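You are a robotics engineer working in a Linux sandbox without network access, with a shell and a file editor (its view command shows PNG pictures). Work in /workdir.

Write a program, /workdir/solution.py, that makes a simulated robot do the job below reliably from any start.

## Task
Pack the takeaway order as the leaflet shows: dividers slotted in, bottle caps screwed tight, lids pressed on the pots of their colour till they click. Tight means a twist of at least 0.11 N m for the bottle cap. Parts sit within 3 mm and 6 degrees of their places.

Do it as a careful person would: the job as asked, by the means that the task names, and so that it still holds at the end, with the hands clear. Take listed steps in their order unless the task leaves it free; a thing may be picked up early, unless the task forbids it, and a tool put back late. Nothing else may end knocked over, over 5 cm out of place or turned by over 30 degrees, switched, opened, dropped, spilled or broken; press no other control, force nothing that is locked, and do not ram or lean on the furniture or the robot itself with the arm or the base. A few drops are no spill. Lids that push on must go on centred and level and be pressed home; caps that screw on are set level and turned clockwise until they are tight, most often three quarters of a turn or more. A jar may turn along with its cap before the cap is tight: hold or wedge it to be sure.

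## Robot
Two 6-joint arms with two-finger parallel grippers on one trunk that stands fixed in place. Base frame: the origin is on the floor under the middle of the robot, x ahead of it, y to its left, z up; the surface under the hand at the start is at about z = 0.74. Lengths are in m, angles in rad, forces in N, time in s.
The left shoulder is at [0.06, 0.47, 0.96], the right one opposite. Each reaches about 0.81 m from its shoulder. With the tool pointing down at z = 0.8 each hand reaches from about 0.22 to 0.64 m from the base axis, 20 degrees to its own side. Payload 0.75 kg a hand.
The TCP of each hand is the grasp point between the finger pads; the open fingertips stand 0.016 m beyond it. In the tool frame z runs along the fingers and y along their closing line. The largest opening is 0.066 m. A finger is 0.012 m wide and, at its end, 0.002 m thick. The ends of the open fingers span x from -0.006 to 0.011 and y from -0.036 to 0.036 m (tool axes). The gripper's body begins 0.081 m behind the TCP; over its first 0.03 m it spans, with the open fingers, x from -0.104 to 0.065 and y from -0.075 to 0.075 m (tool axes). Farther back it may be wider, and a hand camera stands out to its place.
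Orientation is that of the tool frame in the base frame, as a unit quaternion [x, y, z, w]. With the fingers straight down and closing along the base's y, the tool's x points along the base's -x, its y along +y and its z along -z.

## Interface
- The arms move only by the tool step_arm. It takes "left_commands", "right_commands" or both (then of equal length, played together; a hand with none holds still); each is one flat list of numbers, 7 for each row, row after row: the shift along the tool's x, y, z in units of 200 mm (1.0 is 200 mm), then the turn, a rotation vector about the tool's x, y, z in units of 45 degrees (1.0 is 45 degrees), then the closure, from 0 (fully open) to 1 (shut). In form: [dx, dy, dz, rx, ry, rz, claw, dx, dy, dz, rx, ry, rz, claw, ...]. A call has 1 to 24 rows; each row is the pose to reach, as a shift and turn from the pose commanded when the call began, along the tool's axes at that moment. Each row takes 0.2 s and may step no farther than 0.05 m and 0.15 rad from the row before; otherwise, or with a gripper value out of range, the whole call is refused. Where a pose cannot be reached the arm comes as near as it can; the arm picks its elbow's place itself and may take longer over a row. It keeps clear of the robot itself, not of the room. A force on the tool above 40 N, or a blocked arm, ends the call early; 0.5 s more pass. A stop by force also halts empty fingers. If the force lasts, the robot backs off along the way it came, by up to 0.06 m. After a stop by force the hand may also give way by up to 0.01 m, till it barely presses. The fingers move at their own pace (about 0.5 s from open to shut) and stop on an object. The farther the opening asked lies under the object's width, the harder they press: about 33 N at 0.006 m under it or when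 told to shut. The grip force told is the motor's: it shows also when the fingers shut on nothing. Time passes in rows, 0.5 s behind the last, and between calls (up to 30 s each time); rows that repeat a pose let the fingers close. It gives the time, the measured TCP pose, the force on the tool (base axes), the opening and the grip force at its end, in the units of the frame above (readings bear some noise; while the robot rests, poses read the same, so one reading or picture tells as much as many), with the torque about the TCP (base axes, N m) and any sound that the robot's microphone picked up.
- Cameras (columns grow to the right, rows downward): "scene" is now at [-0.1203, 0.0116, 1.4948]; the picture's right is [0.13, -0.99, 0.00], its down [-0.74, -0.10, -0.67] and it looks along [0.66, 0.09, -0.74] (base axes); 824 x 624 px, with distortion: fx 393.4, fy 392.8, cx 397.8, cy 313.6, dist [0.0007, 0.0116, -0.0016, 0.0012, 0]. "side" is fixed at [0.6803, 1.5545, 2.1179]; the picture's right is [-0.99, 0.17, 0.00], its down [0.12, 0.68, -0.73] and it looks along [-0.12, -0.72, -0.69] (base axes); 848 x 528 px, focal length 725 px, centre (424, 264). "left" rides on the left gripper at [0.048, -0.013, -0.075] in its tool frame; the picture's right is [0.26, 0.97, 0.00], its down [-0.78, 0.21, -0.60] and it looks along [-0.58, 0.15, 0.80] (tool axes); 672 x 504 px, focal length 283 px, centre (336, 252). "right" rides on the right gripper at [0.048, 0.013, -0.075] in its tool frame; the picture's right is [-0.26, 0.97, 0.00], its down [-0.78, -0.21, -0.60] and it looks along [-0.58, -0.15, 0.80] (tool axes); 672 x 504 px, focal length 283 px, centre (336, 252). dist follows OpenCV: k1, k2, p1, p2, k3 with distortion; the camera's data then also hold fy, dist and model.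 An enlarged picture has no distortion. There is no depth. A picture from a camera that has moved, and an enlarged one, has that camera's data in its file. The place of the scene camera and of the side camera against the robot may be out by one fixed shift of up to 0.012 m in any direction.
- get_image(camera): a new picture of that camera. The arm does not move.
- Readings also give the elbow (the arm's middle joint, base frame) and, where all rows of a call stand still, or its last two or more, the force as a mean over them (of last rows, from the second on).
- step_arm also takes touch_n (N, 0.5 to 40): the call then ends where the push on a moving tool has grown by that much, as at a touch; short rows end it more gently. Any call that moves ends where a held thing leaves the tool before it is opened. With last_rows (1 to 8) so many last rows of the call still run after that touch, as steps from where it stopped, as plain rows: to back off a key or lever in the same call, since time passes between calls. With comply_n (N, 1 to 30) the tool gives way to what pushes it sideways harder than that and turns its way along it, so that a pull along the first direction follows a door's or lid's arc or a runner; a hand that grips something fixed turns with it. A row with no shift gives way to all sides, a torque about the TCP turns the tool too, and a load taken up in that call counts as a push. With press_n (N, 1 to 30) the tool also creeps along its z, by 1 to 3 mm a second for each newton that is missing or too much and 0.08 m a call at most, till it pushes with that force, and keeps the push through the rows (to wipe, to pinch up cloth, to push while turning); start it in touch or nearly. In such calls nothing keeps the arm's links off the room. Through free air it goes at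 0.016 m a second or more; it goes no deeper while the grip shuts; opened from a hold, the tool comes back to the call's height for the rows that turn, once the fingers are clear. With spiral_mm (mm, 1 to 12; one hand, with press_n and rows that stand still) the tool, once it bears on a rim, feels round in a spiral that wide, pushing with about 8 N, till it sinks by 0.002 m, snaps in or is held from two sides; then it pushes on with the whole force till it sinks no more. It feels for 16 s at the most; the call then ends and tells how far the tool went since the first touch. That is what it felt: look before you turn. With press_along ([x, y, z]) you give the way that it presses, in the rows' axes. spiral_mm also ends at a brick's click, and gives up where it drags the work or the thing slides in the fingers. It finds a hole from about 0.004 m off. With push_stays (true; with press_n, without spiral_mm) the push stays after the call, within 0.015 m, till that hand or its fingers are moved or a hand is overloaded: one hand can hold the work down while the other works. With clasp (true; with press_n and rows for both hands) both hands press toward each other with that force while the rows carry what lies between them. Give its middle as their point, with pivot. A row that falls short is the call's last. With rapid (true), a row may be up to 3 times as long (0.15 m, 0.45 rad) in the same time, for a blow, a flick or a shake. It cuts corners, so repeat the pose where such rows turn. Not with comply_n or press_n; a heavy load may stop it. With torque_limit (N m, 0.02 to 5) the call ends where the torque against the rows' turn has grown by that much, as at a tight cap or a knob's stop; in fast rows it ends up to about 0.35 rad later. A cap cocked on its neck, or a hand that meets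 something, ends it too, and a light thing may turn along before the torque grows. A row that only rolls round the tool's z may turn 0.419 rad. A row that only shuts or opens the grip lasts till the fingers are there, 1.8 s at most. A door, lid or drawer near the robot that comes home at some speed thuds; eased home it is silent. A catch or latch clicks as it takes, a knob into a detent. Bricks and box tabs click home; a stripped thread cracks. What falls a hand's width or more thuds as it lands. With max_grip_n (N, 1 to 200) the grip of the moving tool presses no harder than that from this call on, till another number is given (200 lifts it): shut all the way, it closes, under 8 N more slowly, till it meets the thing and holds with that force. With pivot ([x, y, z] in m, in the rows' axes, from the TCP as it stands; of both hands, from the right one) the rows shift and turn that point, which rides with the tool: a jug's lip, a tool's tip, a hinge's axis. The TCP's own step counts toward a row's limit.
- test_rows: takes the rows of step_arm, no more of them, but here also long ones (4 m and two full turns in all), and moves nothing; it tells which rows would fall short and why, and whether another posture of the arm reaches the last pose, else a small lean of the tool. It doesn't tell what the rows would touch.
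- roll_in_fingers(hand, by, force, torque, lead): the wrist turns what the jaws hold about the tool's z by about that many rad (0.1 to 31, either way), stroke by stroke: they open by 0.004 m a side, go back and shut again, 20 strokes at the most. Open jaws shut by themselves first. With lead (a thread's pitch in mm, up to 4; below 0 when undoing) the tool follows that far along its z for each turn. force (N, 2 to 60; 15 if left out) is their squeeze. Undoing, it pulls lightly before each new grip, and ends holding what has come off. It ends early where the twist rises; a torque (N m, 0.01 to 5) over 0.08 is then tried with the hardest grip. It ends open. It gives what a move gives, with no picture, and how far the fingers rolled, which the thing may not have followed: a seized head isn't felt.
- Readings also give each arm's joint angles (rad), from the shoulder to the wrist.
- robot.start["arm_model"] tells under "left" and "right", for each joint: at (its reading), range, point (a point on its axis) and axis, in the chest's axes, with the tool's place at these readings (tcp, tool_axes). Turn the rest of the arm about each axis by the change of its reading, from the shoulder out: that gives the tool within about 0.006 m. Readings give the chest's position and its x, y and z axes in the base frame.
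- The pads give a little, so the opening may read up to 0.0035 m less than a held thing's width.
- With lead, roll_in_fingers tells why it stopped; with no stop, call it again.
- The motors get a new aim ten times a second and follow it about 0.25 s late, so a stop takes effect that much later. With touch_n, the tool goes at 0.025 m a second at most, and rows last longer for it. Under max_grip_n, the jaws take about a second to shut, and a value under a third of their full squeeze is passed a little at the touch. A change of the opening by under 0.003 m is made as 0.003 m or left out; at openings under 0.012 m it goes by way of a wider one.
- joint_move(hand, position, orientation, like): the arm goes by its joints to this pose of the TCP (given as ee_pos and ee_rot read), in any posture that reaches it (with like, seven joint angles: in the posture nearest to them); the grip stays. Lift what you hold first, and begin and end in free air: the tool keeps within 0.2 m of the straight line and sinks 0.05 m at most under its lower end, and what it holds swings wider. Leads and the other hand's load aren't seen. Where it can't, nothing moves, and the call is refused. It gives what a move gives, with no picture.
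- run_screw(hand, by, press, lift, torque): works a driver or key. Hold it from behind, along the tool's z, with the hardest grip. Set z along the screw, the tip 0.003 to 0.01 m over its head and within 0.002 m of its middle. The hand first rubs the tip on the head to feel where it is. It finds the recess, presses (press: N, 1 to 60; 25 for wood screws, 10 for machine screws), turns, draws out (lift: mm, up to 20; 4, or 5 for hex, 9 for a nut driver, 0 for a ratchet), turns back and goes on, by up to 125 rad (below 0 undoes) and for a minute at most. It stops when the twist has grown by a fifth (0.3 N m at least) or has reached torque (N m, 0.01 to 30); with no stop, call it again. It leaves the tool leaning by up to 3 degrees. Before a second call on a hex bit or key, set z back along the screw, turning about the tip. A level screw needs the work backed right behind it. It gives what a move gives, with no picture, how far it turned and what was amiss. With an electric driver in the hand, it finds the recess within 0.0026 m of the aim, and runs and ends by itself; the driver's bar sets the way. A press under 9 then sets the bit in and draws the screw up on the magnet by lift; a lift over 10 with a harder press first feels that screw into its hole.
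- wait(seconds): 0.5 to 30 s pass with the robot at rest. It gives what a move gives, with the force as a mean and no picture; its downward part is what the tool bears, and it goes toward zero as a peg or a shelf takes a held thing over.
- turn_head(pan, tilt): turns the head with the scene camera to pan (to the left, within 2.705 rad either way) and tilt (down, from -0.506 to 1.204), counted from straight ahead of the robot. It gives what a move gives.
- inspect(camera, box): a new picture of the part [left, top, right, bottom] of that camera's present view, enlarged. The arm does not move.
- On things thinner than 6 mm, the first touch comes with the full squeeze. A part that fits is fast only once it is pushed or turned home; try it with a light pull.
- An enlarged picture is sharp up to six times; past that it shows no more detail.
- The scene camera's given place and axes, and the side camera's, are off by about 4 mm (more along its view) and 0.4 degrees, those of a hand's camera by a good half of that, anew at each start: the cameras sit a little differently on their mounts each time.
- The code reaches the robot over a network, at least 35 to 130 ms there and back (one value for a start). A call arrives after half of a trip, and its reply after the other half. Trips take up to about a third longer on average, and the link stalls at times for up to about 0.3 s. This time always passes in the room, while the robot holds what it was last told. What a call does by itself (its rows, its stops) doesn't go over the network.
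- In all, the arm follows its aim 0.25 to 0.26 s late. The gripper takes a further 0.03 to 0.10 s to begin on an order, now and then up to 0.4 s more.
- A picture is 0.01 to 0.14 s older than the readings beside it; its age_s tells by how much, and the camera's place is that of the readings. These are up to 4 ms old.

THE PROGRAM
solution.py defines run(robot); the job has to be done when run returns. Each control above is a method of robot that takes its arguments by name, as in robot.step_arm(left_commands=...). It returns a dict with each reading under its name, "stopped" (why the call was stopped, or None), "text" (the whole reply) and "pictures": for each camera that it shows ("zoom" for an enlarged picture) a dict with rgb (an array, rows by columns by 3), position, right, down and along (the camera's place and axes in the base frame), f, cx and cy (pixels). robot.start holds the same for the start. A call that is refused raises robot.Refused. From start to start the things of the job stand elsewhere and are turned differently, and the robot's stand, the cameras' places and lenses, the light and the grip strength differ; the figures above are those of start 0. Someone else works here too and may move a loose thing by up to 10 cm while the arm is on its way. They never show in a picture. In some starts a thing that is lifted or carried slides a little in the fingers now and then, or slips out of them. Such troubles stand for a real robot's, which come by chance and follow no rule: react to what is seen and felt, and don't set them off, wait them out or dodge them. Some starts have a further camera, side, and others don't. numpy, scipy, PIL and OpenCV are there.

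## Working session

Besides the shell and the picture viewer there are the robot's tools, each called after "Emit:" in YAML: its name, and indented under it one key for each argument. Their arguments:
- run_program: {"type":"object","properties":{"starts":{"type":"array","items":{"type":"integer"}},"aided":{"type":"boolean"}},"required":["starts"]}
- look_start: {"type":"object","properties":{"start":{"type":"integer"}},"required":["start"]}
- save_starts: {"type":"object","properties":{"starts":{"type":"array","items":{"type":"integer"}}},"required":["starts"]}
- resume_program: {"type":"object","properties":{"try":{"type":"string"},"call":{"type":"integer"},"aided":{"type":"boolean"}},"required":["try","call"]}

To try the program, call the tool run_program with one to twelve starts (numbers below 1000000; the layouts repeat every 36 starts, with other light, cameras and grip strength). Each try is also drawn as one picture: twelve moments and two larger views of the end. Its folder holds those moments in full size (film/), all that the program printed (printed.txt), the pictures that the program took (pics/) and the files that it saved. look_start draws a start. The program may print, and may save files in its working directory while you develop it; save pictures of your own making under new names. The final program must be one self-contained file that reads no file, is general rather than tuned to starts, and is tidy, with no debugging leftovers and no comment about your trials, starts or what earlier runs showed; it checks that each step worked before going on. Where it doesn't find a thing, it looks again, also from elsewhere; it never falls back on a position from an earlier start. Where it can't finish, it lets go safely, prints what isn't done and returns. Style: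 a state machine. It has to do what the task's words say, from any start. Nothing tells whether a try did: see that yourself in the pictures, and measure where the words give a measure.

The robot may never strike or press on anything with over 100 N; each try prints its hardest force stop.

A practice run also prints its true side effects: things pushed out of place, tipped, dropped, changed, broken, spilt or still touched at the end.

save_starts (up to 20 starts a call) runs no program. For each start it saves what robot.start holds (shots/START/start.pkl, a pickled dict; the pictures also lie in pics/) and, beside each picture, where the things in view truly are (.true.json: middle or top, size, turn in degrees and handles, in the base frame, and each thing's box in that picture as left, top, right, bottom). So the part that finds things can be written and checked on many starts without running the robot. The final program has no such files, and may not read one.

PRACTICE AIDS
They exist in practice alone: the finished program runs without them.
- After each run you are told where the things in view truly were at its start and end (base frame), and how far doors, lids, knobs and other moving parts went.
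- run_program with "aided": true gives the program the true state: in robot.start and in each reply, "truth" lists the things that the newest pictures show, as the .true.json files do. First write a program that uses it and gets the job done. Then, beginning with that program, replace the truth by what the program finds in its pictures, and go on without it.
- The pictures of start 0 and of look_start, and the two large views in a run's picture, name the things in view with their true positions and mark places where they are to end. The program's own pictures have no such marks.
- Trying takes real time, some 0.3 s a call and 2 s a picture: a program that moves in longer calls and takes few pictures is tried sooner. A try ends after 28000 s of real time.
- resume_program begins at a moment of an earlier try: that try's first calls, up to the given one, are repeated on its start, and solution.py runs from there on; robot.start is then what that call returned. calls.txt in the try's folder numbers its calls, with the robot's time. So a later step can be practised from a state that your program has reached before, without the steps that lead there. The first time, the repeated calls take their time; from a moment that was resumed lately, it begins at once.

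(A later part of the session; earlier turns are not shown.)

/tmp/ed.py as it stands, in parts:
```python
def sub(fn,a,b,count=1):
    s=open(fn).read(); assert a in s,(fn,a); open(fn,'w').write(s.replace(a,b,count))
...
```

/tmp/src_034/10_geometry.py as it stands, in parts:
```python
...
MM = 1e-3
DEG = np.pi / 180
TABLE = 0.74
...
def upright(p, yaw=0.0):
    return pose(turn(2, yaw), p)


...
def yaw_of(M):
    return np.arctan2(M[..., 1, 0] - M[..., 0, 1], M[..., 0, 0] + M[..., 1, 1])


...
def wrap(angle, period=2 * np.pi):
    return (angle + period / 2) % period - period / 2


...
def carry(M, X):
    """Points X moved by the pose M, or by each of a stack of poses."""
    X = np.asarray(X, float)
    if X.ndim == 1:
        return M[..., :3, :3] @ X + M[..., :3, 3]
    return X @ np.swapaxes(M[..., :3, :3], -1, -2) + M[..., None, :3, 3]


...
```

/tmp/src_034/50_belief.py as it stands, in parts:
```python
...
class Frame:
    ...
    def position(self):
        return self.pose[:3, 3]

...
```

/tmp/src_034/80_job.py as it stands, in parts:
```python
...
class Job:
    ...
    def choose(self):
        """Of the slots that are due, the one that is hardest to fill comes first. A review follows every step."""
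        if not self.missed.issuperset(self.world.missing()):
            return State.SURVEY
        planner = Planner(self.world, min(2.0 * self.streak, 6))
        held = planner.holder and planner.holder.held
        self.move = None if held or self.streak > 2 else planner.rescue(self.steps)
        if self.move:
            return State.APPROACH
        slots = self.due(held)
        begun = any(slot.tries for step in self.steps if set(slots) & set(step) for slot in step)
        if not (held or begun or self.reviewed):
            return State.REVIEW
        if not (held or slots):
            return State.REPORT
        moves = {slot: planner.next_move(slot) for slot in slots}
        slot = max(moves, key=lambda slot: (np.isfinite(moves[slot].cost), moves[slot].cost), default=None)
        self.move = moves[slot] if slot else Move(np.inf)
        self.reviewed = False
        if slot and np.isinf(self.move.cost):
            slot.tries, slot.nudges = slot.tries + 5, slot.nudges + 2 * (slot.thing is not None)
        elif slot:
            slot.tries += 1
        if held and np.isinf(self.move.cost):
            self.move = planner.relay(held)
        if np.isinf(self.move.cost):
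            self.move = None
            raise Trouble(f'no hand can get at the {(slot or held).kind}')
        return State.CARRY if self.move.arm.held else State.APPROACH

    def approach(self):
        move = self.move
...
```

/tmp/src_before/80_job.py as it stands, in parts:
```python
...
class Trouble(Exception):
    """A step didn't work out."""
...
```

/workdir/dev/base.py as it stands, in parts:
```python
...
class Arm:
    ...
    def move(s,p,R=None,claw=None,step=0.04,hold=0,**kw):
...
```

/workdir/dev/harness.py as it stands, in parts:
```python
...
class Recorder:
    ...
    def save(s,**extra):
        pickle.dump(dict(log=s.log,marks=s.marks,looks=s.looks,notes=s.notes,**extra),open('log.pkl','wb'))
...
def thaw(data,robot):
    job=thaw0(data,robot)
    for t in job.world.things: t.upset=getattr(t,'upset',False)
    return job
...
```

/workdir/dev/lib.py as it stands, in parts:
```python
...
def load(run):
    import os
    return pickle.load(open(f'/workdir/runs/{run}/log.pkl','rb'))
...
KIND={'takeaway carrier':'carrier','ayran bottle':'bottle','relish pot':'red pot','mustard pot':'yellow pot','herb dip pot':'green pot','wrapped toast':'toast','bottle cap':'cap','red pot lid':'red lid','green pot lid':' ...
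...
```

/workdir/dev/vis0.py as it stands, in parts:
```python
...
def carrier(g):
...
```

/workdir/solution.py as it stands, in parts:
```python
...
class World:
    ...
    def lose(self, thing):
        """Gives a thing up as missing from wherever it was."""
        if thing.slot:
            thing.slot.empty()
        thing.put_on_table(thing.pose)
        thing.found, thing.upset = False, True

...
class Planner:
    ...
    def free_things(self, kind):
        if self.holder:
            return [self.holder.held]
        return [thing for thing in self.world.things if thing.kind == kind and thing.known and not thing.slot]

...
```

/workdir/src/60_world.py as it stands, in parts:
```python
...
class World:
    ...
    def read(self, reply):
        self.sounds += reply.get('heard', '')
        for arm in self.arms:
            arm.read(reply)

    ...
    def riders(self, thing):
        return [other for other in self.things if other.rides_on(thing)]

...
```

```bash
cd /workdir && export OMP_NUM_THREADS=1 OPENBLAS_NUM_THREADS=1 && ls runs | tr '\n' ' '; df -h /workdir | tail -1; sed -n 50,80p dev/lib.py; cat dev/track.py
```

```text
002_start0 003_start0 004_start0 005_start0 006_start0 006_start1 006_start2 006_start3 007_start5 008_start1 008_start12 008_start13 008_start2 008_start3 008_start4 009_start6 009_start9 010_start6 010_start9 011_start5 012_start6 012_start9 013_start5 013_start9 014_start5 014_start9 015_start9 016_start9 017_start6 018_start9 019_start9 020_start6 020_start9 021_start0 021_start1 021_start13 021_start7 021_start9 022_start10 022_start11 022_start12 022_start14 022_start15 022_start16 022_start2 022_start3 022_start4 022_start5 022_start6 022_start8 023_start15 023_start16 023_start17 023_start2 023_start3 023_start4 023_start5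 023_start6 023_start7 023_start8 025_start8 026_start37 026_start38 026_start39 026_start40 026_start41 026_start42 026_start44 026_start45 026_start50 026_start51 026_start52 026_start53 027_start73 027_start75 027_start76 027_start78 027_start80 027_start87 027_start88 027_start89 028_start109 028_start123 028_start18 028_start19 028_start20 028_start21 028_start22 028_start23 028_start24 028_start25 029_start18 030_start18 031_start111 031_start116 031_start159 031_start54 032_start116 033_start148 034_start146 034_start152 034_start165 034_start167 035_start26 035_start27 035_start28 035_start29 035_start30 037_start27 /dev/vda        252G   26G   56G  32% /
            if s.i==0: continue
            if 'left_ee_pos' in r: s.w.read(r)
            if m in('inspect','get_image'):
                s.pic=list(unpack(r)['pictures'].values())[0]; s.truth=r.get('truth')
                yield (s.w.scene if k['camera']=='scene' else s.w.arms[k['camera']=='right'].camera),(None if m=='get_image' else 1)
def overlay(w,cam,view,pic,k=1):
    im=cv2.resize(pic['rgb'],None,fx=k,fy=k,interpolation=cv2.INTER_CUBIC) if k!=1 else pic['rgb'].copy()
    for t in w.things:
        if t.known:
            e=Edges(view,w.group(cam,[t]),inv(cam.pose)@t.pose); draw_edges(im,view,e,k)
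    return im
def vs_truth(w,truth):
    out=[]
    for t in truth:
        kind=KIND.get(t['name'],t['name']); c=[x for x in w.things if x.kind==kind and x.known]
        if not c: out.append((kind,None)); continue
        d=[carry(x.pose,[0,0,x.shape.size[2]/2])-t['centre'] for x in c]; j=int(np.argmin([norm(e) for e in d]))
        out.append((kind,np.r_[d[j]*1000,0 if c[j].shape.round else wrap(yaw_of(c[j].pose)-t['yaw']*DEG,np.pi)/DEG]))
    return out
def seed(w,truth,sig=0.4):
    for t in truth:
        kind=KIND.get(t['name'],t['name']); x=[x for x in w.things if x.kind==kind and not x.known][0]
        x.reset(None,upright([*t['centre'][:2],t['foot_top_z'][0]],0 if x.shape.round else t['yaw']*DEG),sigmas(sig,0.5 if 'div' in kind else 0.1,1 if 'div' in kind else 0.1,0.3)); x.found=True
exec(compile(open('/workdir/dev/harness.py').read(),'harness','exec'))
def cam_before(D,n): return D['log'][n-1-D['first']][1].get('camera')
def relook(run,n,D=None):
    """Repeats the logged look of call n with the present code."""
    D=D or load(run); _,name,around,kw,data=[l for l in D['looks'] if l[0]==n][0]
    job=thaw(data,None); w=job.world
    for t in w.things:
        if not hasattr(t,'steady'): t.steady=bool(t.fit and t.fit.good) and cam_before(D,n)!=name and D['log'][n-1-D['first']][0] in('inspect','get_image')
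"""track.py RUN A B KIND: the belief about a kind of thing before each look, against the truth."""
exec(open('/workdir/dev/lib.py').read())
run=sys.argv[1]; a,b=int(sys.argv[2]),int(sys.argv[3]); kind=sys.argv[4]; D=load(run)
for l in D['looks']:
    if a<=l[0]<=b:
        job,cam,around,pic,tr=relook(run,l[0],D); w=job.world; T=[t for t in w.things if t.kind==kind]
        f=lambda t:'%s y%.1f l%.1f'%((carry(t.pose,t.shape.body.middle)/MM).round(1),yaw_of(t.pose)/DEG,lean_of(t.pose)/DEG)
        before=[f(t) for t in T]; w.look(cam,around)
        print(l[0],cam.name[0],job.state.name,' | '.join('%s -> %s %s'%(x,f(t),'%d/%d'%(t.fit.matched,t.fit.expected)) for x,t in zip(before,T) if t.fit),'TRUE',*['%s y%.0f t%.0f'%((np.array(t['centre'])*1000).round(),t['yaw'],t['tilt']) for t in tr or [] if KIND.get(t['name'],t['name'])==kind])
```

```bash
cd /workdir && export OMP_NUM_THREADS=1 OPENBLAS_NUM_THREADS=1 && cat > /tmp/cmp.py <<'E'
exec(open('/workdir/dev/lib.py').read())
import os
rows={}
for d in sorted(glob.glob('/workdir/runs/02[6-9]*')+glob.glob('/workdir/runs/03[0-4]*')):
    run=os.path.basename(d)
    if not os.path.exists(d+'/log.pkl'): continue
    D=load(run)
    if D['marks'][-1][1]!='DONE': continue
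    try: job=thaw(D['marks'][-1][2],None)
    except Exception as e: print(run,'thaw',e); continue
    w=job.world; T={}
    for m,k,r in D['log'][-3:]:
        for t in r.get('truth') or []: T[t['name'],tuple(t['centre'])]=t
    T=list(T.values()); pairs=[]
    for t in [w.carrier]+w.riders(w.carrier):
        own=[x for x in T if KIND.get(x['name'],x['name'])==t.kind]
        if not own or t.fast: continue
        x=min(own,key=lambda x:norm(x['centre'][:2]-t.position[:2])); pairs.append((t,x))
    # frame from the carrier + long divider truth
    c=pairs[0][1]; yw=yaw_of(w.carrier.pose); dy=wrap(c['yaw']*DEG-yw,np.pi)
    C=upright([*c['centre'][:2],TABLE],yw+np.clip(0,dy-.5*DEG,dy+.5*DEG))
    o=[]
    for t,x in pairs[1:]:
        est=carry(t.local,t.shape.body.middle)[:2]; tru=carry(inv(C),x['centre'])[:2]; nom=t.slot.place[:2,3]
        rows.setdefault(t.kind.split()[-1],[]).append(np.r_[est-nom,tru-nom]/MM)
        if t.kind=='toast': o.append('est %s true %s'%(((est-nom)/MM).round(1),((tru-nom)/MM).round(1)))
    print(run,'dyaw %.1f'%(dy/DEG),*o)
for k,v in rows.items():
    v=np.array(v); print(k,len(v),'est rms',np.sqrt((v[:,:2]**2).mean(0)).round(2),'true rms',np.sqrt((v[:,2:]**2).mean(0)).round(2),'diff rms',np.sqrt(((v[:,:2]-v[:,2:])**2).mean(0)).round(2),'max true',norm(v[:,2:],axis=1).max().round(1),'max est',norm(v[:,:2],axis=1).max().round(1))
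E
python3 /tmp/cmp.py
```

```text
026_start37 dyaw -0.3 est [ 0.3 -0.6] true [0.9 0.1] est [-0.5  1. ] true [-0.4  1.2]
026_start38 dyaw 0.6 est [-0.3 -0.8] true [ 0.2 -0.8] est [-0.5  1. ] true [-0.7  1.7]
026_start40 dyaw 0.2 est [-0.4 -0.7] true [-0.6 -1.8] est [1. 0.] true [ 1.4 -0.3]
026_start41 dyaw -0.2 est [-0.9 -0.1] true [-1.2  0.8] est [-0.4 -0.9] true [-0.7 -0.3]
026_start42 dyaw 0.1 est [ 0.7 -0.3] true [ 0.8 -1.1] est [-0.5 -0.4] true [-0.8  1.1]
026_start45 dyaw 1.0 est [-0.2  0. ] true [-0.1  0.1] est [-0.   0.8] true [0.2 0.9]
026_start50 dyaw 0.2 est [0.5 1.1] true [1.  0.5] est [0.9 1.5] true [1.  0.5]
026_start53 dyaw -0.5 est [ 0.8 -0. ] true [ 0.2 -0.2] est [-0.3  0.6] true [-1.2 -0. ]
027_start75 dyaw -0.1 est [-0.7 -0.3] true [-1.  -0.1] est [-1.5  0.6] true [0.  0.1]
027_start76 dyaw -0.4 est [-0.5 -0.6] true [-0.6 -1. ] est [-0.3 -0.3] true [-0.6 -0.9]
027_start78 dyaw 0.5 est [ 0.1 -0.4] true [-0.2  0.2] est [ 0.4 -0.8] true [ 0.2 -0.2]
027_start80 dyaw -0.8 est [-0.8 -0.4] true [-0.6 -1.2] est [-0.8  0.4] true [-0.9 -0.5]
027_start87 dyaw -0.1 est [-0.5 -1. ] true [-0.7 -1.2]
027_start88 dyaw -0.1 est [-0.6  0.9] true [-1.   1.2] est [ 0.9 -0.4] true [ 1.  -0.2]
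027_start89 dyaw -0.1 est [-0.6  0.7] true [-0.8  0.9] est [1.6 1.2] true [0.2 1.1]
028_start109 dyaw -0.2 est [-0.1  0.7] true [-0.4  1.3] est [-0.7 -0.3] true [ 0.  -0.3]
028_start123 dyaw 0.0 est [ 0.2 -0.5] true [ 0.  -0.9] est [ 0.5 -0.4] true [-0.  -0.1]
028_start18 dyaw 0.4 est [ 0.3 -1.1] true [ 0.  -0.2] est [-0.3 -0.4] true [-1.  -0.8]
028_start19 dyaw -0.2 est [0.4 0.2] true [0.6 0.3] est [-0.   0.5] true [-0.6 -0.3]
028_start20 dyaw -0.0 est [ 0.  -0.2] true [ 0. -0.] est [0.3 0.2] true [-0.  0.]
028_start21 dyaw -0.2 est [ 0.1 -0.1] true [0.  0.5] est [-0.5  0.4] true [0.  0.5]
028_start22 dyaw -0.1 est [ 0.2 -0.2] true [-0.1  0.2] est [ 0.9 -1.5] true [ 0.1 -2.2]
028_start23 dyaw 0.8 est [ 0.7 -1.3] true [0. 0.] est [ 0.7 -0.1] true [ 1. -1.]
028_start24 dyaw 0.1 est [-0.1 -0.1] true [-0.1  0.1] est [-0.7 -0.1] true [-0.7  1.1]
028_start25 dyaw 0.5 est [ 0.  -0.4] true [-0.8 -1. ] est [-0.  -0.9] true [-1.1 -1.1]
030_start18 dyaw 0.2 est [ 1.3 -0.6] true [2.  0.3] est [-0.1 -0.2] true [ 0.  -0.3]
031_start111 dyaw -0.3 est [0.7 1. ] true [1.  0.5] est [-0.5  0.9] true [-0.   1.5]
031_start116 dyaw 0.0 est [-0.  -0.4] true [0.1 0.2] est [-0.7  0.1] true [-1.3 -0.9]
031_start159 dyaw 0.0 est [-0.5 -0.2] true [-1.   0.1] est [-0.   0.9] true [-0.   0.9]
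031_start54 dyaw 0.6 est [-0.  -0.8] true [-1.  0.] est [ 0.  -0.6] true [ 0. -1.]
034_start146 dyaw 0.3 est [-0.2 -0. ] true [-0.2  0.5] est [-0.1 -0.4] true [-0.2  0.4]
034_start152 dyaw -0.7 est [-0.3 -0.3] true [-0.2  0.3] est [-0.3  0.1] true [ 0.2 -0.3]
034_start165 dyaw -0.5 est [-0.4 -0.3] true [-0. -1.] est [-0.5  0.3] true [0. 1.]
034_start167 dyaw 0.3 est [0.  0.2] true [0.  0.7] est [ 0.7 -0.5] true [ 1.  -1.7]
divider 102 est rms [0.39 0.26] true rms [0.66 0.45] diff rms [0.47 0.45] max true 1.7 max est 1.0
bottle 100 est rms [0.72 0.69] true rms [0.83 0.78] diff rms [0.44 0.49] max true 2.2 max est 2.2
pot 99 est rms [0.72 0.59] true rms [0.84 0.75] diff rms [0.45 0.46] max true 2.2 max est 2.0
toast 67 est rms [0.58 0.64] true rms [0.69 0.83] diff rms [0.48 0.63] max true 2.2 max est 2.0
```

```bash
cd /workdir && export OMP_NUM_THREADS=1 OPENBLAS_NUM_THREADS=1 && python3 - <<'E'
exec(open('/tmp/ed.py').read())
sub('src/80_job.py','''        if np.isinf(self.move.cost):
            self.move = None
            raise Trouble(f'no hand can get at the {(slot or held).kind}')
''','''        if np.isinf(self.move.cost):
            self.move = None
            for thing in [] if held or slot.thing else planner.free_things(slot.kind):
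                self.world.lose(thing.root)
            raise Trouble(f'no hand can get at the {(slot or held).kind}')
''')
E
dev/build.sh; wc -l solution.py; tail -5 solution.py; cat /tmp/ed.py; sed -n 1,60p src/10_geometry.py
```

```text
2565 solution.py
2565 solution.py
        return State.DONE


def run(robot):
    Job(robot).run()
def sub(fn,a,b,count=1):
    s=open(fn).read(); assert a in s,(fn,a); open(fn,'w').write(s.replace(a,b,count))
def between(fn,a,b,new):
    s=open(fn).read(); i=s.index(a); j=s.index(b,i) if b else len(s); open(fn,'w').write(s[:i]+new+s[j:])
"""Packs the takeaway order into its carrier, in the order of the leaflet.

Every part has a small geometric model. The edges of these models are fitted to the pictures, and one Kalman
filter keeps the poses of the parts, the cameras' mounts and the errors of the arms' joints. A planner chooses arm,
grasp and path. A state machine takes each part through find, pick, carry, set, fasten and check.
"""
import functools
import itertools
from dataclasses import dataclass, replace
from enum import Enum, auto

import cv2
import numpy as np
from numpy.linalg import inv, norm
from scipy.spatial import ConvexHull
from scipy.spatial.transform import Rotation

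MM = 1e-3
DEG = np.pi / 180
TABLE = 0.74


# ---------------------------------------------------------------------------------------------------- geometry

def turn(axis, angle):
    """Rotation matrix, or a stack of them, about the x (0), y (1) or z (2) axis."""
    angle = np.asarray(angle, float)
    i, j = (axis + 1) % 3, (axis + 2) % 3
    R = np.zeros(angle.shape + (3, 3))
    R[..., axis, axis] = 1
    R[..., i, i] = R[..., j, j] = np.cos(angle)
    R[..., j, i] = np.sin(angle)
    R[..., i, j] = -np.sin(angle)
    return R


def pose(R=np.eye(3), p=(0, 0, 0)):
    R, p = np.asarray(R, float), np.asarray(p, float)
    M = np.zeros(np.broadcast_shapes(R.shape[:-2], p.shape[:-1]) + (4, 4))
    M[..., :3, :3], M[..., :3, 3], M[..., 3, 3] = R, p, 1
    return M


def shift(x=0.0, y=0.0, z=0.0):
    return pose(p=np.stack(np.broadcast_arrays(x, y, z), -1))


def upright(p, yaw=0.0):
    return pose(turn(2, yaw), p)


def spin(yaw):
    return pose(turn(2, yaw))


def level(M):
    return upright(M[:3, 3], yaw_of(M))


def yaw_of(M):
```

Emit:
run_program:
  starts: [31,32,33,34,35]

```text
start 31: the program ran to its end; ended at 1334 s after 1017 calls; force stops 0; side effects: none; picture: runs/038_start31/film.png
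truly, at the start (base frame, m): takeaway carrier middle [0.435, 0.034, 0.757], turned -90.0 degrees; long divider middle [0.347, -0.262, 0.766], turned -90.0 degrees; short divider middle [0.267, -0.262, 0.766], turned -90.0 degrees; short divider middle [0.307, -0.262, 0.766], turned -90.0 degrees; ayran bottle middle [0.662, 0.363, 0.8], turned -162.0 degrees; ayran bottle middle [0.342, 0.312, 0.8], turned -178.0 degrees; ayran bottle middle [0.294, 0.537, 0.8], turned 70.0 degrees; relish pot middle [0.556, -0.434, 0.766], turned -140.0 degrees; mustard pot middle [0.448, -0.302, 0.766], turned -163.0 degrees; herb dip pot middle [0.563, 0.038, 0.766], turned -173.0 degrees; wrapped toast middle [0.509, 0.252, 0.78], turned 179.0 degrees; wrapped toast middle [0.527, 0.387, 0.78], turned 105.0 degrees; bottle cap middle [0.396, 0.411, 0.747], turned 15.0 degrees; bottle cap middle [0.267, 0.075, 0.747], turned 46.0 degrees; bottle cap middle [0.274, 0.4, 0.747], turned 68.0 degrees; red pot lid middle [0.566, -0.2, 0.745], turned 167.0 degrees
truly, at the end (base frame, m): takeaway carrier middle [0.427, 0.035, 0.757], turned -90.0 degrees; long divider middle [0.427, 0.036, 0.762], turned -90.0 degrees; short divider middle [0.427, 0.068, 0.762], turned 0.0 degrees; short divider middle [0.427, 0.003, 0.762], turned 0.0 degrees; ayran bottle middle [0.46, -0.029, 0.803], turned 93.0 degrees; ayran bottle middle [0.458, 0.034, 0.803], turned 148.0 degrees; ayran bottle middle [0.459, 0.101, 0.803], turned 0.0 degrees; relish pot middle [0.394, 0.1, 0.769], turned -90.0 degrees; mustard pot middle [0.394, 0.035, 0.769], turned -138.0 degrees; herb dip pot middle [0.394, -0.031, 0.769], turned -174.0 degrees; wrapped toast middle [0.427, -0.082, 0.783], turned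 0.0 degrees; wrapped toast middle [0.427, 0.152, 0.783], turned -180.0 degrees; bottle cap middle [0.458, 0.034, 0.859], turned 101.0 degrees; bottle cap middle [0.46, -0.029, 0.859], turned 126.0 degrees; bottle cap middle [0.459, 0.101, 0.859], turned 169.0 degrees; red pot lid middle [0.394, 0.1, 0.793], turned -171.0 degrees
The order is packed.

start 32: the program ran to its end; ended at 1425 s after 1080 calls; force stops 0; side effects: none; picture: runs/038_start32/film.png
truly, at the start (base frame, m): takeaway carrier middle [0.518, 0.126, 0.757], turned 172.0 degrees; long divider middle [0.368, -0.129, 0.766], turned -98.0 degrees; short divider middle [0.288, -0.118, 0.766], turned -98.0 degrees; short divider middle [0.328, -0.124, 0.766], turned -98.0 degrees; ayran bottle middle [0.475, 0.39, 0.8], turned 7.0 degrees; ayran bottle middle [0.753, 0.41, 0.8], turned 153.0 degrees; ayran bottle middle [0.569, 0.275, 0.8], turned -6.0 degrees; relish pot middle [0.355, -0.299, 0.766], turned 69.0 degrees; mustard pot middle [0.521, -0.116, 0.766], turned -178.0 degrees; herb dip pot middle [0.673, -0.231, 0.766], turned 148.0 degrees; wrapped toast middle [0.347, 0.507, 0.78], turned 100.0 degrees; wrapped toast middle [0.397, 0.33, 0.78], turned -88.0 degrees; bottle cap middle [0.635, 0.358, 0.747], turned 144.0 degrees; bottle cap middle [0.46, 0.485, 0.747], turned -148.0 degrees; bottle cap middle [0.67, 0.565, 0.747], turned -38.0 degrees; red pot lid middle [0.648, -0.056, 0.745], turned 8.0 degrees
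truly, at the end (base frame, m): takeaway carrier middle [0.518, 0.138, 0.757], turned 171.0 degrees; long divider middle [0.518, 0.138, 0.762], turned -9.0 degrees; short divider middle [0.55, 0.133, 0.762], turned -99.0 degrees; short divider middle [0.486, 0.143, 0.762], turned -100.0 degrees; ayran bottle middle [0.513, 0.106, 0.803], turned -69.0 degrees; ayran bottle middle [0.448, 0.115, 0.803], turned 86.0 degrees; ayran bottle middle [0.576, 0.096, 0.803], turned -56.0 degrees; relish pot middle [0.587, 0.16, 0.769], turned 83.0 degrees; mustard pot middle [0.523, 0.17, 0.769], turned -151.0 degrees; herb dip pot middle [0.458, 0.181, 0.769], turned -74.0 degrees; wrapped toast middle [0.347, 0.507, 0.78], turned 100.0 degrees; wrapped toast middle [0.402, 0.156, 0.783], turned -99.0 degrees; bottle cap middle [0.513, 0.106, 0.859], turned -109.0 degrees; bottle cap middle [0.448, 0.115, 0.859], turned -64.0 degrees; bottle cap middle [0.576, 0.096, 0.859], turned 53.0 degrees; red pot lid middle [0.587, 0.16, 0.793], turned -3.0 degrees
choose: no hand can get at the toast
choose: no hand can get at the toast
choose: no hand can get at the toast
choose: no hand can get at the toast
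Not done: a toast is not in.

start 33: the program ran to its end; ended at 1624 s after 1222 calls; force stops 0; side effects: none; picture: runs/038_start33/film.png
truly, at the start (base frame, m): takeaway carrier middle [0.452, -0.06, 0.757], turned -175.0 degrees; long divider middle [0.316, -0.324, 0.766], turned -94.0 degrees; short divider middle [0.237, -0.318, 0.766], turned -94.0 degrees; short divider middle [0.277, -0.321, 0.766], turned -94.0 degrees; ayran bottle middle [0.306, 0.095, 0.8], turned -65.0 degrees; ayran bottle middle [0.357, 0.199, 0.8], turned -162.0 degrees; ayran bottle middle [0.311, 0.442, 0.8], turned 135.0 degrees; relish pot middle [0.602, -0.406, 0.766], turned 98.0 degrees; mustard pot middle [0.563, -0.205, 0.766], turned -102.0 degrees; herb dip pot middle [0.659, -0.28, 0.766], turned 18.0 degrees; wrapped toast middle [0.315, 0.309, 0.78], turned 141.0 degrees; wrapped toast middle [0.465, 0.09, 0.78], turned 60.0 degrees; bottle cap middle [0.514, 0.259, 0.747], turned 91.0 degrees; bottle cap middle [0.553, 0.331, 0.747], turned -87.0 degrees; bottle cap middle [0.681, 0.404, 0.747], turned 26.0 degrees; red pot lid middle [0.413, -0.27, 0.745], turned 120.0 degrees
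truly, at the end (base frame, m): takeaway carrier middle [0.458, -0.065, 0.757], turned -176.0 degrees; long divider middle [0.458, -0.065, 0.762], turned -176.0 degrees; short divider middle [0.49, -0.063, 0.762], turned 94.0 degrees; short divider middle [0.426, -0.068, 0.762], turned -86.0 degrees; ayran bottle middle [0.525, -0.093, 0.803], turned -145.0 degrees; ayran bottle middle [0.395, -0.102, 0.803], turned 146.0 degrees; ayran bottle middle [0.461, -0.098, 0.803], turned 30.0 degrees; relish pot middle [0.52, -0.028, 0.769], turned -122.0 degrees; mustard pot middle [0.457, -0.034, 0.769], turned -150.0 degrees; herb dip pot middle [0.39, -0.038, 0.769], turned 48.0 degrees; wrapped toast middle [0.341, -0.075, 0.783], turned 94.0 degrees; wrapped toast middle [0.575, -0.058, 0.783], turned 94.0 degrees; bottle cap middle [0.395, -0.102, 0.859], turned 155.0 degrees; bottle cap middle [0.461, -0.098, 0.859], turned 10.0 degrees; bottle cap middle [0.525, -0.093, 0.859], turned 61.0 degrees; red pot lid middle [0.52, -0.028, 0.793], turned 140.0 degrees
approach: the red pot is not where it was
carry: stopped in row 1 (right hand): the held thing left the tool; the commanded pose is now the measured one
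The order is packed.

start 34: the program ran to its end; ended at 1166 s after 921 calls; force stops 0; side effects: none; picture: runs/038_start34/film.png
truly, at the start (base frame, m): takeaway carrier middle [0.385, 0.15, 0.757], turned -90.0 degrees; long divider middle [0.287, -0.118, 0.766], turned -89.0 degrees; short divider middle [0.207, -0.119, 0.766], turned -89.0 degrees; short divider middle [0.247, -0.119, 0.766], turned -89.0 degrees; ayran bottle middle [0.524, 0.159, 0.8], turned -15.0 degrees; ayran bottle middle [0.345, 0.499, 0.8], turned 48.0 degrees; ayran bottle middle [0.364, 0.593, 0.8], turned 117.0 degrees; relish pot middle [0.36, -0.087, 0.766], turned 42.0 degrees; mustard pot middle [0.51, 0.247, 0.766], turned -25.0 degrees; herb dip pot middle [0.537, 0.038, 0.766], turned -157.0 degrees; wrapped toast middle [0.224, 0.374, 0.78], turned 90.0 degrees; wrapped toast middle [0.594, 0.482, 0.78], turned -42.0 degrees; bottle cap middle [0.254, 0.071, 0.747], turned -28.0 degrees; bottle cap middle [0.324, 0.352, 0.747], turned -22.0 degrees; bottle cap middle [0.241, 0.507, 0.747], turned 46.0 degrees; red pot lid middle [0.552, -0.213, 0.745], turned -109.0 degrees
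truly, at the end (base frame, m): takeaway carrier middle [0.378, 0.154, 0.757], turned -91.0 degrees; long divider middle [0.378, 0.154, 0.762], turned -91.0 degrees; short divider middle [0.207, -0.119, 0.766], turned -89.0 degrees; short divider middle [0.378, 0.122, 0.762], turned -3.0 degrees; ayran bottle middle [0.345, 0.154, 0.803], turned -65.0 degrees; ayran bottle middle [0.348, 0.221, 0.803], turned -25.0 degrees; ayran bottle middle [0.344, 0.09, 0.803], turned 28.0 degrees; relish pot middle [0.409, 0.089, 0.769], turned -33.0 degrees; mustard pot middle [0.411, 0.154, 0.769], turned 40.0 degrees; herb dip pot middle [0.411, 0.219, 0.769], turned 64.0 degrees; wrapped toast middle [0.38, 0.271, 0.783], turned 179.0 degrees; wrapped toast middle [0.376, 0.038, 0.783], turned -1.0 degrees; bottle cap middle [0.348, 0.221, 0.859], turned -101.0 degrees; bottle cap middle [0.345, 0.154, 0.859], turned 138.0 degrees; bottle cap middle [0.344, 0.09, 0.859], turned 152.0 degrees; red pot lid middle [0.409, 0.089, 0.793], turned 176.0 degrees
choose: no hand can get at the short divider
choose: no hand can get at the short divider
choose: no hand can get at the short divider
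choose: no hand can get at the short divider
Not done: a short divider is not in.

start 35: the program ran to its end; ended at 1309 s after 1004 calls; force stops 0; side effects: none; picture: runs/038_start35/film.png
truly, at the start (base frame, m): takeaway carrier middle [0.44, 0.07, 0.757], turned 91.0 degrees; long divider middle [0.323, -0.22, 0.766], turned -102.0 degrees; short divider middle [0.245, -0.203, 0.766], turned -102.0 degrees; short divider middle [0.284, -0.212, 0.766], turned -102.0 degrees; ayran bottle middle [0.58, 0.238, 0.8], turned -38.0 degrees; ayran bottle middle [0.396, 0.607, 0.8], turned -33.0 degrees; ayran bottle middle [0.502, 0.529, 0.8], turned 58.0 degrees; relish pot middle [0.634, -0.259, 0.766], turned 119.0 degrees; mustard pot middle [0.301, -0.041, 0.766], turned 132.0 degrees; herb dip pot middle [0.567, -0.008, 0.766], turned 156.0 degrees; wrapped toast middle [0.25, 0.162, 0.78], turned -65.0 degrees; wrapped toast middle [0.495, 0.371, 0.78], turned -33.0 degrees; bottle cap middle [0.245, 0.297, 0.747], turned 162.0 degrees; bottle cap middle [0.362, 0.436, 0.747], turned -57.0 degrees; bottle cap middle [0.404, 0.514, 0.747], turned -91.0 degrees; red pot lid middle [0.308, -0.395, 0.745], turned 141.0 degrees
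truly, at the end (base frame, m): takeaway carrier middle [0.431, 0.074, 0.757], turned 90.0 degrees; long divider middle [0.431, 0.074, 0.762], turned -90.0 degrees; short divider middle [0.431, 0.106, 0.762], turned 0.0 degrees; short divider middle [0.431, 0.042, 0.762], turned 0.0 degrees; ayran bottle middle [0.463, 0.139, 0.803], turned -84.0 degrees; ayran bottle middle [0.464, 0.073, 0.803], turned -148.0 degrees; ayran bottle middle [0.464, 0.009, 0.803], turned -22.0 degrees; relish pot middle [0.398, 0.138, 0.769], turned 149.0 degrees; mustard pot middle [0.399, 0.073, 0.769], turned 154.0 degrees; herb dip pot middle [0.4, 0.009, 0.769], turned -164.0 degrees; wrapped toast middle [0.432, -0.043, 0.783], turned -180.0 degrees; wrapped toast middle [0.43, 0.19, 0.783], turned 0.0 degrees; bottle cap middle [0.463, 0.139, 0.859], turned -122.0 degrees; bottle cap middle [0.464, 0.009, 0.859], turned 11.0 degrees; bottle cap middle [0.464, 0.073, 0.859], turned 38.0 degrees; red pot lid middle [0.398, 0.138, 0.793], turned -10.0 degrees
approach: the cap is not where it was
The order is packed.
```

Emit:
save_starts:
  starts: [31,32,33,34,35]

```text
shots/31: start.pkl, pics/000_scene.true.json, pics/000_right.true.json, pics/000_left.true.json, pics/000_side.true.json
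shots/32: start.pkl, pics/000_scene.true.json, pics/000_right.true.json, pics/000_left.true.json, pics/000_side.true.json
shots/33: start.pkl, pics/000_scene.true.json, pics/000_right.true.json, pics/000_left.true.json, pics/000_side.true.json
shots/34: start.pkl, pics/000_scene.true.json, pics/000_right.true.json, pics/000_left.true.json, pics/000_side.true.json
shots/35: start.pkl, pics/000_scene.true.json, pics/000_right.true.json, pics/000_left.true.json, pics/000_side.true.json
```

```bash
cd /workdir && cp solution.py /tmp/final_038.py && cp -r src /tmp/src_038 && cat dev/plan.py dev/synth.py src/40_kinematics.py; python3 - <<'E'
from PIL import Image
ims=[Image.open(f'runs/038_start{n}/pics/000_scene.png') for n in (32,34)]
S=Image.new('RGB',(1650,624))
S.paste(ims[0],(0,0)); S.paste(ims[1],(826,0)); S.save('/tmp/a.png')
E
```

```text
"""plan.py N...: plans whole jobs offline with ideal moves."""
exec(open('/workdir/dev/lib.py').read())
exec(open('/workdir/dev/truth.py').read())
class Fake:
    def __init__(s,n): s.start=pickle.load(open(f'/workdir/shots/{n}/start.pkl','rb')); s.n=0; s.notes=[]; s.clock=0
def setup(n):
    import os
    job=Job(Fake(n)); w=job.world; fn=f'/tmp/lay{n}.pkl'
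    if not os.path.exists(fn):
        w.photograph=lambda c,a=None: w.robot.start['pictures'][c.name]
        for c in (w.scene,w.arms[0].camera,w.arms[1].camera): w.look(c)
        seen={t.kind:t.pose for t in w.things if t.known and t.kind in('rack','leaflet','green lid','yellow lid')}
        pickle.dump(seen,open(fn,'wb')); job=Job(Fake(n)); w=job.world
    seen=pickle.load(open(fn,'rb'))
    for t in w.things: t.found=False; t.parent=None
    seed(w,truth(n))
    for t in w.things:
        if not t.known and t.kind in seen: t.reset(None,upright([*seen[t.kind][:2,3],TABLE],yaw_of(seen[t.kind])),ON_TABLE); t.found=True
    for t in w.things[3:]:
        if not t.known:
            sp=Planner(w).free_spots(t,np.eye(4)); sp=sp[norm(sp[:,:2,3]-[.06,-.47],axis=1)<.7]; t.reset(None,sp[w.rng.integers(len(sp))],ON_TABLE); t.found=True
    return job
FAIL=[]
def play(job,limit=60):
    w=job.world; out=[]
    job.follow=lambda arm,joints: (job.parked.discard(arm),setattr(arm,'reading',joints[-1]))
    def travel(a,goal):
        load=carry(a.held.local,a.held.shape.skin) if a.held else np.zeros((0,3))
        p=find_path(a,goal,load,w.obstacles()+job.other(a).bodies()); job.parked.discard(a)
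        if p is None: out.append('!'); FAIL.append((a.name,a.reading,goal))
        elif norm((p[-1]-goal)[:2,3])>.012 or norm((p[0]-a.pose)[:2,3])>.012: out.append('~%.0f/%.0f'%(norm((p[0]-a.pose)[:2,3])/MM,norm((p[-1]-goal)[:2,3])/MM))
        a.reading=a.joints_for(goal)
    job.travel=travel
    for a in w.arms: job.park(a)
    job.arrange(); job.reviewed=True; job.missed=set(w.missing())
    for _ in range(limit):
        try:
            job.reviewed=True; st=job.choose()
            if st not in(State.APPROACH,State.CARRY): break
        except Trouble as e: out.append('[%s]'%e); continue
        m=job.move; a=m.arm; g=m.grip; o=job.other(a); n0=len(out)
        lean=lean_of(m.grasp@pose(turn(0,np.pi)))/DEG
        name='%s%s:%s%.0f%s%s'%(m.thing.kind[:2],m.thing.kind[-1] if 'pot' in m.thing.kind or 'lid' in m.thing.kind else '',a.name[0],m.cost,'@%.0f'%lean if lean>1 else '','' if m.slot else 'R' if m.purpose is Purpose.BRING else m.purpose.name+'%.0f'%(carry(m.grasp,PAD)[0]/MM))
        if st is State.APPROACH:
            if not o.held: job.park(o)
            a.opening=(g.width+g.spare)*MM; travel(a,shift(z=g.rise)@m.source@m.grasp)
        if m.purpose is Purpose.SCREW:
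            m.slot.fast=True; name='T'+name[2:]+'/%.0f'%(m.span/DEG); a.reading=a.joints_for(shift(z=g.rise)@m.source@spin(-m.span)@m.grasp)
        elif m.purpose is Purpose.PRESS: m.slot.fast=True; name='P'+name[3:]
        else:
            if st is State.APPROACH:
                a.reading=a.joints_for(shift(z=0 if o.held else .03)@m.source@m.grasp); a.opening=g.width*MM
                m.thing.reset(a,inv(m.grasp),ON_TABLE); a.held=m.thing
                if o.held: o.held=None; o.reading=o.joints_for(shift(z=g.rise)@o.pose); job.park(o); name+='H%.0f'%(carry(m.grasp,PAD)[0]/MM)
            if m.purpose is Purpose.TIP:
                tilt,(al,_,h)=np.arctan2(m.grasp[1,2],-m.grasp[2,2]),carry(m.grasp,PAD); R=turn(0,-tilt)@m.grasp[:3,:3]
                m.thing.reset(a,inv(pose(R,[al,0,h]-R@PAD)),ON_TABLE)
            else:
                travel(a,shift(z=job.gates()[:,0].max(initial=0)+.01)@m.target@m.grasp); a.reading=a.joints_for(m.target@m.grasp)
                if m.purpose is not Purpose.OFFER:
                    job.seat(); a.held=None; a.reading=a.joints_for(shift(z=g.rise)@m.target@m.grasp); a.opening=(g.width+g.slack)*MM
        if m.cost>(12 if m.purpose is Purpose.PRESS else 8) or not m.slot or len(out)>n0 or 'H' in name or '-v' in sys.argv: out.append(name)
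    for a in w.arms: job.park(a)
    return out
if sys.argv[0].endswith('plan.py'):
    for n in [int(x) for x in sys.argv[1:] if x[0]!='-']:
        t0=time.time(); job=setup(n); FAIL.clear(); out=play(job)
        print(n,'%.0fs'%(time.time()-t0),' '.join(out),flush=True); pickle.dump(FAIL,open(f'/tmp/fail{n}.pkl','wb'))
"""synth.py SEED...: plans jobs on perturbed layouts."""
exec(open('/workdir/dev/plan.py').read())
def gap(a,M,others):
    return min(clearance(M[None],a.shape.skin,others)[0],0.03)
def synth(seed):
    rng=np.random.default_rng(seed); job=setup(seed%18); w=job.world
    if not(.55<w.leaflet.position[0]<.8): w.leaflet.reset(None,upright([.74,.1,TABLE],-np.pi/2),ON_TABLE); 
    tops=[t for t in w.things if t.parent is None and t is not w.leaflet]
    far=max(min(norm(t.position[:2]-shoulder(s)[:2]) for s in(1,-1)) for t in tops)
    for rep in range(3):
      for t in tops:
        for k in range(20):
            d=(.015 if t in(w.carrier,w.rack) else .035)*rng.standard_normal(2)
            M=upright([*(t.position[:2]+d),TABLE],yaw_of(t.pose)+rng.standard_normal()*(4 if t is w.rack else 15 if t is w.carrier else 60)*DEG)
            x,y=M[:2,3]
            if t is w.carrier and not(.368<x<.5 and -.065<y<.255): continue
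            if t is w.rack and not(.243<x<.425 and -.303<y<-.08 and abs(wrap(yaw_of(M)-np.pi/2,np.pi))<20*DEG): continue
            if x<.22 or x>.78 or y<-.45 or y>.71 or min(norm(M[:2,3]-shoulder(s)[:2]) for s in(1,-1))>max(far,.7): continue
            obs=w.obstacles(t); skins=[(t,M)]+[(r,M@r.local) for r in w.riders(t)]
            if all(gap(a,A,obs)>.013 for a,A in skins) and all(gap(o,o.pose,[(a.shape.body,A) for a,A in skins])>.013 for o in w.things if o.known and o is not t and o.parent is not t):
                t.local=M; break
    return job
if sys.argv[0].endswith('synth.py'):
    for n in [int(x) for x in sys.argv[1:] if x[0]!='-']:
        t0=time.time(); job=synth(n); FAIL.clear(); out=play(job,90)
        print(n,'%.0fs'%(time.time()-t0),'' if all(s.done for s in job.slots) else 'UNDONE',' '.join(out),flush=True)


# -------------------------------------------------------------------------------------------------- kinematics

SIDES = {'left': 1, 'right': -1}
UPPER_ARM = np.array([0.06, 0.0, 0.3])
FOREARM = 0.3
HAND = 0.2
REACH = 0.592           # of the wrist's centre from the shoulder
OPENING = 66 * MM
JOINT_LOW = np.array([-3.0, -1.75, 0.56, -2.9, 0.25, -2.9])
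JOINT_HIGH = np.array([3.0, 1.21, 2.9, 2.9, 2.1, 2.9])
WRIST_TO_TOOL = np.array([[0, 0, 1], [0, 1, 0], [-1, 0, 0.0]])
CAMERA_MOUNTS = {'left': [0.0479, -0.0126, -0.0755, -0.5432, -0.4187, 1.2648],
                 'right': [0.0479, 0.0128, -0.0757, -0.4477, -0.5833, 1.7590]}

# One finger, from its tip's inner face outwards, and the rest of the hand, in the tool's frame.
FINGERTIP = np.array([[-1.4, 0, 16], [8.6, 0, 16], [8.6, 1.6, 16], [-1.4, 1.6, 16], [-22.1, 5.6, -42],
                      [15.6, 5.3, -42], [20.1, 27.4, -42], [-23.5, 27.4, -42]]) * MM
KNUCKLE = np.concatenate([FINGERTIP[4:], box((-28, 31), (6.5, 29), (-52, -59)), box((-24, 24), (7, 30), (-82, -83))])
PALM = (box((-30, 28), (-76, 76), (-81, -104)), box((-42, 42), (-20, 20), (-92, -106)),
        box((-26, 26), (-26, 26), (-104, -215)), box((-116, -58), (-23, 23), (-84, -142)),
        box((-60, -20), (-14, 14), (-108, -142)))
FINGER_SHAPES = {s: Shape(Body(FINGERTIP * [1, s, 1]), 'dark', ((FINGERTIP * [1, s, 1], ((-30, 20, DARK),)),))
                 for s in (1, -1)}
FINGER_BODIES = {s: Body(FINGERTIP * [1, s, 1], KNUCKLE * [1, s, 1]) for s in (1, -1)}
LENS_HOUSING = box((-11, 11), (-11, 11), (-25, -3))
FOREARM_BODY = Body(box((-30, 200), (-22, 22), (-22, 22)), box((200, 320), (-34, 34), (-30, 30)))
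PLATFORM = Body(box((-300, 177), (-625, 625), (740, 835)),
                *[rings([(70, 830), (70, 990)], 12) + [0.06, 0.47 * s, 0] for s in (1, -1)])
UPPER_ARM_BODY = Body(box((-25, 25), (-30, 30), (-30, 300)), box((-25, 90), (-40, 40), (240, 330)))


def shoulder(side):
    return np.array([0.06, 0.47 * side, 0.96])


def link_poses(side, q):
    """Poses of upper arm, forearm and tool, and the joints' axes and points on them, from the shoulder."""
    R1 = turn(2, -side * q[0]) @ turn(1, q[1])
    R2 = R1 @ turn(1, q[2] - np.pi / 2)
    R3 = R2 @ turn(0, -side * q[3])
    R5 = R3 @ turn(1, q[4]) @ turn(0, -side * q[5])
    p0, elbow = np.zeros(3), R1 @ UPPER_ARM
    wrist = elbow + FOREARM * R2[:, 0]
    axes = np.array([[0, 0, -side], R1[:, 1], R1[:, 1], -side * R2[:, 0], R3[:, 1], -side * R5[:, 0]])
    tool = pose(R5 @ WRIST_TO_TOOL, wrist + HAND * R5[:, 0])
    return pose(R1, p0), pose(R3, elbow), tool, axes, np.array([p0, p0, elbow, wrist, wrist, wrist])


def forward(side, q):
    return link_poses(side, q)[2]


def inverse(side, tools):
    """Joint angles, elbow up and wrist bent down, for a tool pose or a stack of them."""
    w = tools[..., :3, 3] - HAND * tools[..., :3, 2]
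    upper, kink = norm(UPPER_ARM), np.arctan2(UPPER_ARM[0], UPPER_ARM[2])
    bend = np.arccos(np.clip(((w ** 2).sum(-1) - upper ** 2 - FOREARM ** 2) / (2 * upper * FOREARM), -1, 1))
    heading = np.arctan2(w[..., 1], w[..., 0])
    q1 = (np.arctan2(np.hypot(w[..., 0], w[..., 1]), w[..., 2]) - kink
          - np.arctan2(FOREARM * np.sin(bend), upper + FOREARM * np.cos(bend)))
    forearm = turn(2, heading) @ turn(1, q1 + bend + kink - np.pi / 2)
    M = np.swapaxes(forearm, -1, -2) @ tools[..., :3, :3] @ WRIST_TO_TOOL.T
    return np.stack([-side * heading, q1, bend + kink, -side * np.arctan2(M[..., 1, 0], -M[..., 2, 0]),
                     np.arccos(np.clip(M[..., 0, 0], -1, 1)), -side * np.arctan2(M[..., 0, 1], M[..., 0, 2])], -1)


def pointing(heading, lean):
    """A tool that points down, leaning towards the heading, and closes along a level line."""
    return turn(2, heading) @ turn(1, -np.asarray(lean)) @ np.diag([-1.0, 1.0, -1.0])


def heading_of(tool):
    return np.arctan2(-tool[..., 0, 1], tool[..., 1, 1])
```

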